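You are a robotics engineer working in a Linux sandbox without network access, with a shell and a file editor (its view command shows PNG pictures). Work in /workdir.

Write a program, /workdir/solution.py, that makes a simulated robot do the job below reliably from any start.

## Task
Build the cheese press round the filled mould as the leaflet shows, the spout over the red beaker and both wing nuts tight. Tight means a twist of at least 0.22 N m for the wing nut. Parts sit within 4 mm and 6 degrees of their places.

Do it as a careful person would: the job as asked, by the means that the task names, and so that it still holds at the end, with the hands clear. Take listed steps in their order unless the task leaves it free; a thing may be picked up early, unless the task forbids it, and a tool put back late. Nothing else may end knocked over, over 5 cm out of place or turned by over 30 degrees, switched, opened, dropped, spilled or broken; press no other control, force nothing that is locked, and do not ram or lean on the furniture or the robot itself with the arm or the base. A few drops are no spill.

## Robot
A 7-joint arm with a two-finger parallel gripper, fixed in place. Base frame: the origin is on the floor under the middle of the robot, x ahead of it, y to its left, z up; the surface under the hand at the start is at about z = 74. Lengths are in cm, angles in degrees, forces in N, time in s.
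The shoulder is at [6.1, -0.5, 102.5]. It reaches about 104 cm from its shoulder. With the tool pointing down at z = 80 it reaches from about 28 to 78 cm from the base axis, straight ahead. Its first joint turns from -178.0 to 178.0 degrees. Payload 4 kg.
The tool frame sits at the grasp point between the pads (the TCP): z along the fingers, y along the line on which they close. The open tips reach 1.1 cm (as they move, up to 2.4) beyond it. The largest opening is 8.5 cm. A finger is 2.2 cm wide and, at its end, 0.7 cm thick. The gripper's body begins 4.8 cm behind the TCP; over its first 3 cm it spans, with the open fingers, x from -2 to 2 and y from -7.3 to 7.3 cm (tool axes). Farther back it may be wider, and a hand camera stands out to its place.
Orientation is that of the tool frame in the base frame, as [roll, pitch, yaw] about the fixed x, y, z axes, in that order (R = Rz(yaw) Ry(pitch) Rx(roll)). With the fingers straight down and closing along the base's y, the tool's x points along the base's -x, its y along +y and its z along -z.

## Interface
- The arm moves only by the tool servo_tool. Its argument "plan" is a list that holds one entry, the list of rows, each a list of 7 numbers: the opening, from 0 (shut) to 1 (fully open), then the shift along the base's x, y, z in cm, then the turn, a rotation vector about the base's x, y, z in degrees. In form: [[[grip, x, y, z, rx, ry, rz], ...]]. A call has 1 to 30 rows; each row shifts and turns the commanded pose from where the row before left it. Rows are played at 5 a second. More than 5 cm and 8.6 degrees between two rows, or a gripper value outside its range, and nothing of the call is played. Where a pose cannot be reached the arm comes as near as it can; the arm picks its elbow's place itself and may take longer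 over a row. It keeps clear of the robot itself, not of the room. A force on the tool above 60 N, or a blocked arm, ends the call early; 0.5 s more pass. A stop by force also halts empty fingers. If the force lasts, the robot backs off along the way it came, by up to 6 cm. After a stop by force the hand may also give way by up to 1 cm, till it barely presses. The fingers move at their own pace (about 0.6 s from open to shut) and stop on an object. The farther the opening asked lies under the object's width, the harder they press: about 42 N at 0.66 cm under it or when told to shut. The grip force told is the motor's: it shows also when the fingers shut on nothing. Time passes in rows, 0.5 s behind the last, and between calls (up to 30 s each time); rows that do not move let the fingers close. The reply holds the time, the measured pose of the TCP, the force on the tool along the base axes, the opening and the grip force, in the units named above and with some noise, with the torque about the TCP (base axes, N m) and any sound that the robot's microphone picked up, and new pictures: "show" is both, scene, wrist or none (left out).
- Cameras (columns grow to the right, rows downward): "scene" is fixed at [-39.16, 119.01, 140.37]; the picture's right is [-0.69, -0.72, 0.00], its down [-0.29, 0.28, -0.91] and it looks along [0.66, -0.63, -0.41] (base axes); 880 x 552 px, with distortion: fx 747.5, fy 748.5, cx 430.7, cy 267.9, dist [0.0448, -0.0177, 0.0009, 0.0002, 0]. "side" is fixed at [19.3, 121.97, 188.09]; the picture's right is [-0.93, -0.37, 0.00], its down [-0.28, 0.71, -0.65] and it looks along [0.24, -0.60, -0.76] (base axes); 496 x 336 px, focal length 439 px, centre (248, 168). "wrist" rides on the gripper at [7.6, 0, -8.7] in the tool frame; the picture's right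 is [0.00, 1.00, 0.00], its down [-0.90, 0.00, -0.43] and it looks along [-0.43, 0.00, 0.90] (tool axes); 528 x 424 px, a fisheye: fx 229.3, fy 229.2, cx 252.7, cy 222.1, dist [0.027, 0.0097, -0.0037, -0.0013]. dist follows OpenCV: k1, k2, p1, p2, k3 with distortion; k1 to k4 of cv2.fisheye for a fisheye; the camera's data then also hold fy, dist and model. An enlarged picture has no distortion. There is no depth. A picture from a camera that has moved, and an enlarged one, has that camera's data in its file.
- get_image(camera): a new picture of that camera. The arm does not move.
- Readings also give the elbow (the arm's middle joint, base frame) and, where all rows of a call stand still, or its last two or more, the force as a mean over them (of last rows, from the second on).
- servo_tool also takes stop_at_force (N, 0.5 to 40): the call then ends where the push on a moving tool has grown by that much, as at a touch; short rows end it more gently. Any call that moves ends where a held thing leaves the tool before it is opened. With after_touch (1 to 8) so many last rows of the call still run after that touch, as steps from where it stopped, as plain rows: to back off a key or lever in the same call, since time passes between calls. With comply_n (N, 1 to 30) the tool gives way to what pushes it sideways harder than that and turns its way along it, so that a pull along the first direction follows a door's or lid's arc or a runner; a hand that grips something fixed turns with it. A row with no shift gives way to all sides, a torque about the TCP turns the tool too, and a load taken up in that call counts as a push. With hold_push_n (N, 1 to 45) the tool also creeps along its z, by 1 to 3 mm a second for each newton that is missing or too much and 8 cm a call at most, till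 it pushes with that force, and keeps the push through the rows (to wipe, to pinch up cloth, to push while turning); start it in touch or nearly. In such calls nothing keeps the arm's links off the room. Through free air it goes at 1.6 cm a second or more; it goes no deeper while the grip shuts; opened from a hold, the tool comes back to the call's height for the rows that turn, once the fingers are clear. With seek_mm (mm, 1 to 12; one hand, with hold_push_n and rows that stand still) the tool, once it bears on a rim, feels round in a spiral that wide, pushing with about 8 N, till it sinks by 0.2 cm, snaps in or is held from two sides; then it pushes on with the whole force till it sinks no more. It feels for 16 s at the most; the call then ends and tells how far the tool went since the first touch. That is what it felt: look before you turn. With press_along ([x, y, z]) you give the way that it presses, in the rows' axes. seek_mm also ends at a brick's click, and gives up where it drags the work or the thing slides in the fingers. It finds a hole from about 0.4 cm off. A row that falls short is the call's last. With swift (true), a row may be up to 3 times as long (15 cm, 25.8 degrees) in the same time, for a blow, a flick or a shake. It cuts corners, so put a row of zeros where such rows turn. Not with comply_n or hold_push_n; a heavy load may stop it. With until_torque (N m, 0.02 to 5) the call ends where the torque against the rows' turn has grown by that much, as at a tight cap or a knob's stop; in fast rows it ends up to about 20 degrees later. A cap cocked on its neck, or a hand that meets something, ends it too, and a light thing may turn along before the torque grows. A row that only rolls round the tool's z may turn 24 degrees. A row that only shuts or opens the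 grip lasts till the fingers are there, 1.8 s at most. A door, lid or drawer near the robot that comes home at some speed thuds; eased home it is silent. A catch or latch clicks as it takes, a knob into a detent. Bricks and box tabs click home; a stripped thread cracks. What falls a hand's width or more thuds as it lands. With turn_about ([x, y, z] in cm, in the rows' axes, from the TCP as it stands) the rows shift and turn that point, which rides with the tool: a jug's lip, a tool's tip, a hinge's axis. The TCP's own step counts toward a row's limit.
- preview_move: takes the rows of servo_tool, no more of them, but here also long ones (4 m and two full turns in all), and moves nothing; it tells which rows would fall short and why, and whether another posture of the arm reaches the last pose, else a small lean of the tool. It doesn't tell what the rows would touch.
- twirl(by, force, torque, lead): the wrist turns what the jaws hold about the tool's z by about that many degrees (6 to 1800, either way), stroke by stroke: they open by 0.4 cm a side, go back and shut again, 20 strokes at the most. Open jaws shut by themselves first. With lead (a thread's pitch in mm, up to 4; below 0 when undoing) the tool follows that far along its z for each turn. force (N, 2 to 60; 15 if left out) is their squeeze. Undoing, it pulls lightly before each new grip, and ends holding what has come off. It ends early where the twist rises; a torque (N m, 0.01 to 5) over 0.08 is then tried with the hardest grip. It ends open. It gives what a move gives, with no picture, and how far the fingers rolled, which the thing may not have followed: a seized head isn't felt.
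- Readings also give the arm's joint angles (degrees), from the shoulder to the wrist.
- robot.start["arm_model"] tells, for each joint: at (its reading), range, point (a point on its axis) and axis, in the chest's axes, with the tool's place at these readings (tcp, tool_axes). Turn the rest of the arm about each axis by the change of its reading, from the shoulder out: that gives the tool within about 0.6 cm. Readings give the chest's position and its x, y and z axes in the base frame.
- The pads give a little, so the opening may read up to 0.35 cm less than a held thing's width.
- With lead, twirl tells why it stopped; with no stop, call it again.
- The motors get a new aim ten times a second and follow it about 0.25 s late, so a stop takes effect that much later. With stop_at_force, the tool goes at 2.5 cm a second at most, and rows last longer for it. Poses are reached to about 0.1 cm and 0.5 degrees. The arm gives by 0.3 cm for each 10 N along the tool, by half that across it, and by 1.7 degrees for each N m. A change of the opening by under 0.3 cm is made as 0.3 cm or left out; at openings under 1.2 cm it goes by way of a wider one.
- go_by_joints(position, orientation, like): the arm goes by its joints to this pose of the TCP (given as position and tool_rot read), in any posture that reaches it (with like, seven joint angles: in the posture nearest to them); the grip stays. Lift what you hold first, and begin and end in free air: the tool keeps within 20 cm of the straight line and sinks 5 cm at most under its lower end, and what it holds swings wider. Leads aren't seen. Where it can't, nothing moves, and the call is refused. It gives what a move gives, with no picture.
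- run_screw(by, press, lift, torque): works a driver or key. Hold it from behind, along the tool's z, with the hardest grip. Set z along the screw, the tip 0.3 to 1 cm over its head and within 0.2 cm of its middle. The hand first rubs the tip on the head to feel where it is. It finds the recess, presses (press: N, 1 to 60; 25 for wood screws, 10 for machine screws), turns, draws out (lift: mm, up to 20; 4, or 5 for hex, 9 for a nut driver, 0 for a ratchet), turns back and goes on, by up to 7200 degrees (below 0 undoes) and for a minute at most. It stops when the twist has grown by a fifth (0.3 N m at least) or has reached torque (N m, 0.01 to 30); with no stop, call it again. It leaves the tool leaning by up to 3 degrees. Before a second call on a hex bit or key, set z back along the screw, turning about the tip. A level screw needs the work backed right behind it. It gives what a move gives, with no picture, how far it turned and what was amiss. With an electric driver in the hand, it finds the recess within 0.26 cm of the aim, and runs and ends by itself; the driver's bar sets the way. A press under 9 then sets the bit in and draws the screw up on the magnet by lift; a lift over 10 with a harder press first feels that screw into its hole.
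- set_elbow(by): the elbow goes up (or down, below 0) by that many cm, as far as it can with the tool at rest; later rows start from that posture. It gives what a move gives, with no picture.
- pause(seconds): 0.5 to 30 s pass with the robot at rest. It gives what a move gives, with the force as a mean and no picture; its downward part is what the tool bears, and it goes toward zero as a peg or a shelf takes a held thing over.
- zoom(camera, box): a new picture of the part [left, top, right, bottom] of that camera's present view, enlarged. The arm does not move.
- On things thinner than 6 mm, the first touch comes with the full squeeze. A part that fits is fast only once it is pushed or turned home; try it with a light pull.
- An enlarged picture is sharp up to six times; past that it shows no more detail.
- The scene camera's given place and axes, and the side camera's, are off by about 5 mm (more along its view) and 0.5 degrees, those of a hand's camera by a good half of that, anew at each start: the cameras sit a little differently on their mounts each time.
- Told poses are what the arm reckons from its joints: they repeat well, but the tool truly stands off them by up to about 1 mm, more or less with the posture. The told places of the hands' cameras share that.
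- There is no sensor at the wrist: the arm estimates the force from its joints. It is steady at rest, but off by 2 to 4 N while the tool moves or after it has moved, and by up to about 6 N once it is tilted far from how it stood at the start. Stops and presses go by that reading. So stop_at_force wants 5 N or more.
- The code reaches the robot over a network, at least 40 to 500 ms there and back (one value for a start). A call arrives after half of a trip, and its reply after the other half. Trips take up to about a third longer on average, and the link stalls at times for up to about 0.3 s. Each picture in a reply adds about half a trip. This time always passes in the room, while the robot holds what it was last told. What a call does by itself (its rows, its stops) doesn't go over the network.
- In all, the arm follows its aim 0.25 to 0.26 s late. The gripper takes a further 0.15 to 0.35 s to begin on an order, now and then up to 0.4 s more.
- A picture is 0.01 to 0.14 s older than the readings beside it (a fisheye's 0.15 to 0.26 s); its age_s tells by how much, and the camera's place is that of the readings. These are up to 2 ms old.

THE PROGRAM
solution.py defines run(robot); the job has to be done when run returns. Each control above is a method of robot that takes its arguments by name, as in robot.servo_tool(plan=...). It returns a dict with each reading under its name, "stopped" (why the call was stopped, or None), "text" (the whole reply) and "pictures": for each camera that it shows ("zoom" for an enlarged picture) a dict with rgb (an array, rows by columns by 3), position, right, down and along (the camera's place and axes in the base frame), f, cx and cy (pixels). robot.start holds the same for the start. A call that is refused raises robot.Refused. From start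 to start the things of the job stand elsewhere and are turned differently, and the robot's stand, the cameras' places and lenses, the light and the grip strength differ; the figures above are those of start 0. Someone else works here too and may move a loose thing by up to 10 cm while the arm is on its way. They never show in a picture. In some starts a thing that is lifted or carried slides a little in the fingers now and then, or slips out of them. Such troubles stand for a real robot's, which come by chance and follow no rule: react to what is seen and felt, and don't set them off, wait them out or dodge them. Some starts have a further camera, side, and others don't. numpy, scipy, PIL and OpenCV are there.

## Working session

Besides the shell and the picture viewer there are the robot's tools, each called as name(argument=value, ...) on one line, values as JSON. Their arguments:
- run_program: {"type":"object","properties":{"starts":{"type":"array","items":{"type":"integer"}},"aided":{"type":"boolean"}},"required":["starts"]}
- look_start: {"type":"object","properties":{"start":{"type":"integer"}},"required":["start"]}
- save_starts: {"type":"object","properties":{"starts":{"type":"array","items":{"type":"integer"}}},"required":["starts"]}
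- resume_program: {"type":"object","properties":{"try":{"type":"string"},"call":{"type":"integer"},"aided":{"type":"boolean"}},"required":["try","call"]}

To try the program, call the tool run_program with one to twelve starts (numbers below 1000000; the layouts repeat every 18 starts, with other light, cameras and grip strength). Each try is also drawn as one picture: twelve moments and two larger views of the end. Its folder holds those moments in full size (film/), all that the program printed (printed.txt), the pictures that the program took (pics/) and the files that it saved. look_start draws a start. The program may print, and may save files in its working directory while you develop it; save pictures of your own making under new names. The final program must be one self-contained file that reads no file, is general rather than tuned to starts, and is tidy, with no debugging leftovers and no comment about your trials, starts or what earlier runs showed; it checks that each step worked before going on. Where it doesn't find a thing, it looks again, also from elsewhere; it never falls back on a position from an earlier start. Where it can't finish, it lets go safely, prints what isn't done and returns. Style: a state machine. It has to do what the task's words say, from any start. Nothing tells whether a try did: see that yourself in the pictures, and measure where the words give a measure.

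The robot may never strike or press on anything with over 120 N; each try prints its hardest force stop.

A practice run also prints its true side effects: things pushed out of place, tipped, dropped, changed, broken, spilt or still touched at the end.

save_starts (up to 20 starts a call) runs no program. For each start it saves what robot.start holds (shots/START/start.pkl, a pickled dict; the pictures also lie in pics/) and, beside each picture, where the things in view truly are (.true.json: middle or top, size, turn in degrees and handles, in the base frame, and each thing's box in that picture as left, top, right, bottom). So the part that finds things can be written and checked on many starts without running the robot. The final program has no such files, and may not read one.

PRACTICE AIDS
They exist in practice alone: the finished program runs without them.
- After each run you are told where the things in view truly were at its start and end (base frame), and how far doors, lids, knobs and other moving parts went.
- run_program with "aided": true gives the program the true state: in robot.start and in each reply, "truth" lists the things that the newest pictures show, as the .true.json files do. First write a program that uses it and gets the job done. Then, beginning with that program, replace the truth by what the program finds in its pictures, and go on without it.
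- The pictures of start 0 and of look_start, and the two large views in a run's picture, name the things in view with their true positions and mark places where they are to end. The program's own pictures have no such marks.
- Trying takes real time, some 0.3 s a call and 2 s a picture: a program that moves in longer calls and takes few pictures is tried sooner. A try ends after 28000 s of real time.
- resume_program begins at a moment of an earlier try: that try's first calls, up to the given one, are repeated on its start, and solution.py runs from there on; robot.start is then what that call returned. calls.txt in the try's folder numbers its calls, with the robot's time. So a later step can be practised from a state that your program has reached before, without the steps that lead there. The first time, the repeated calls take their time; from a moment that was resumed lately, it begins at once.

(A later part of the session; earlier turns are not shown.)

View /workdir/runs/035_start135/film.png

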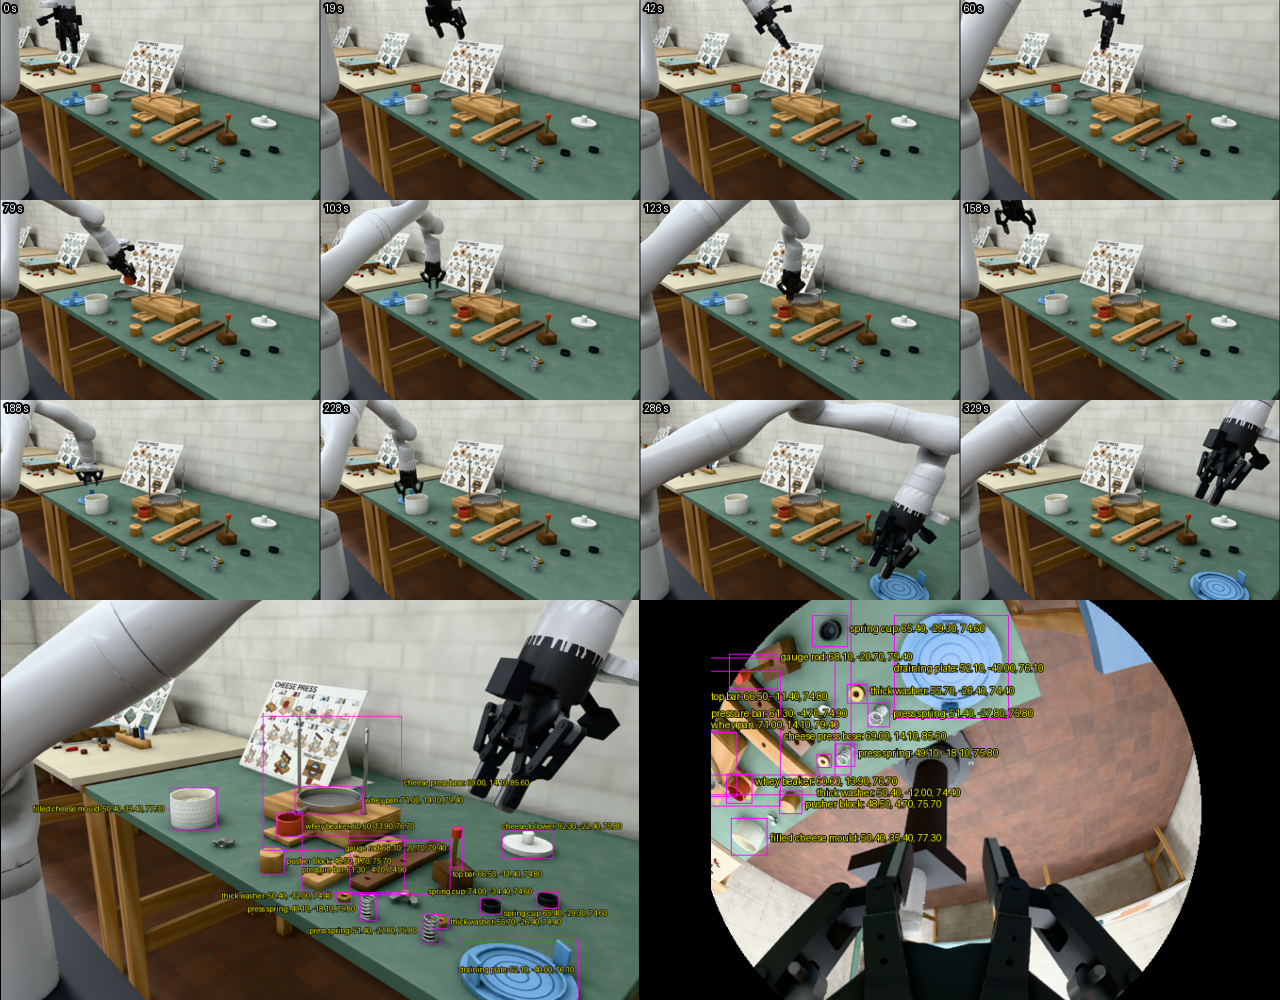

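View /workdir/runs/035_start132/film.png

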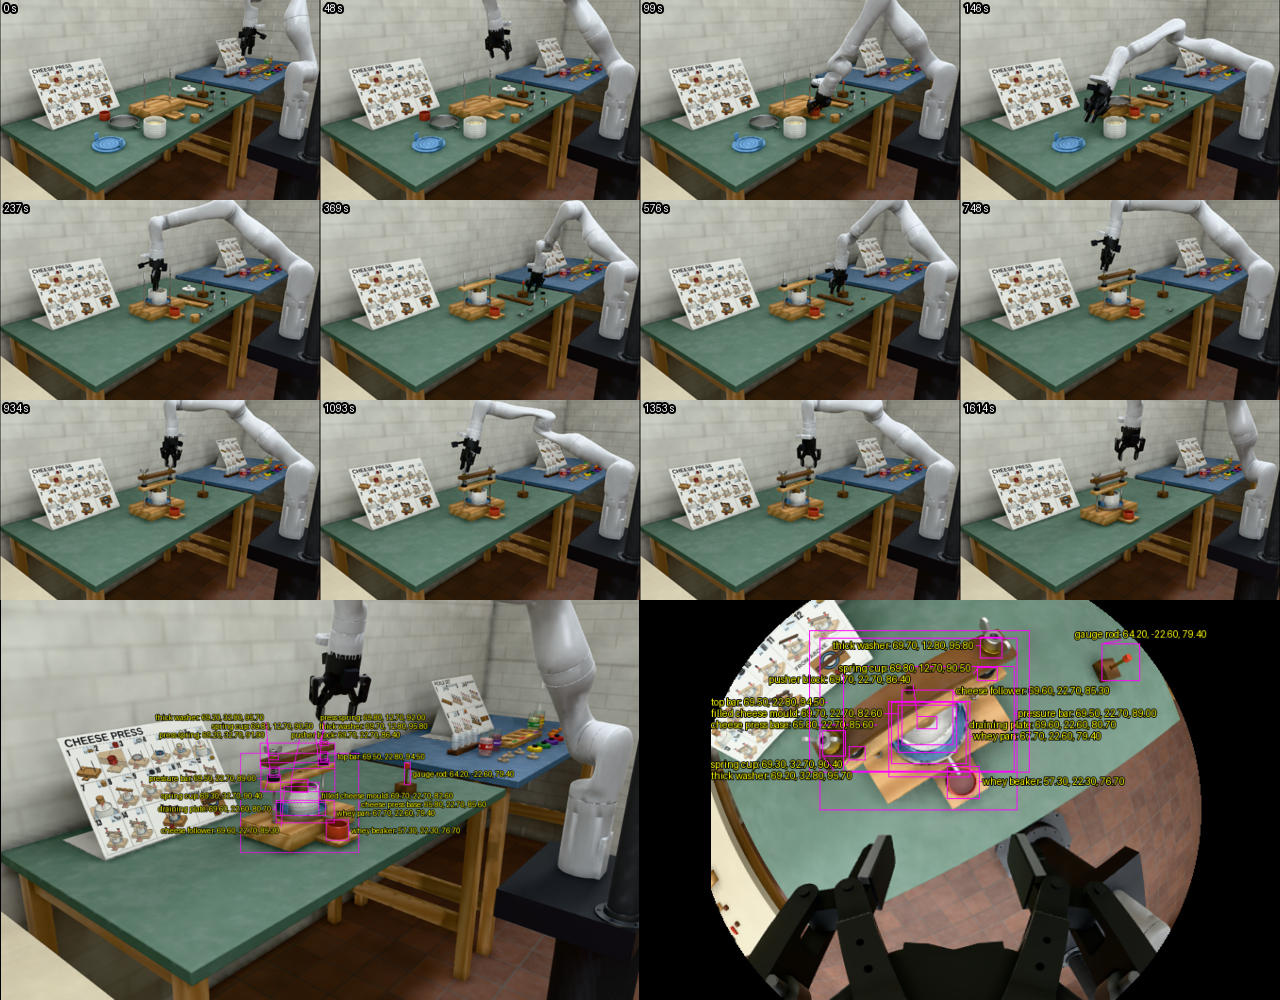

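View /workdir/runs/035_start128/film.png

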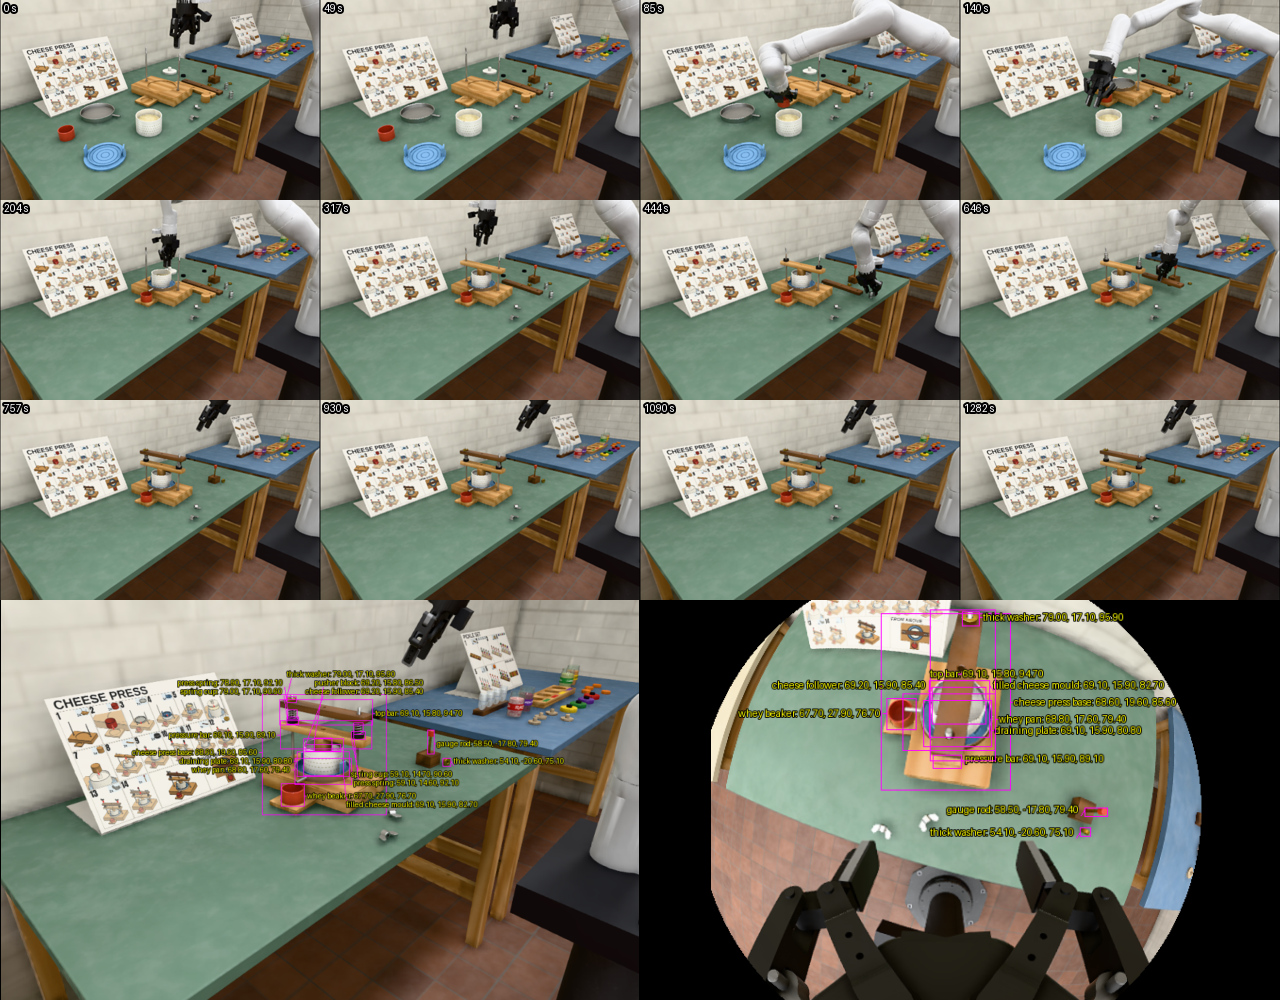

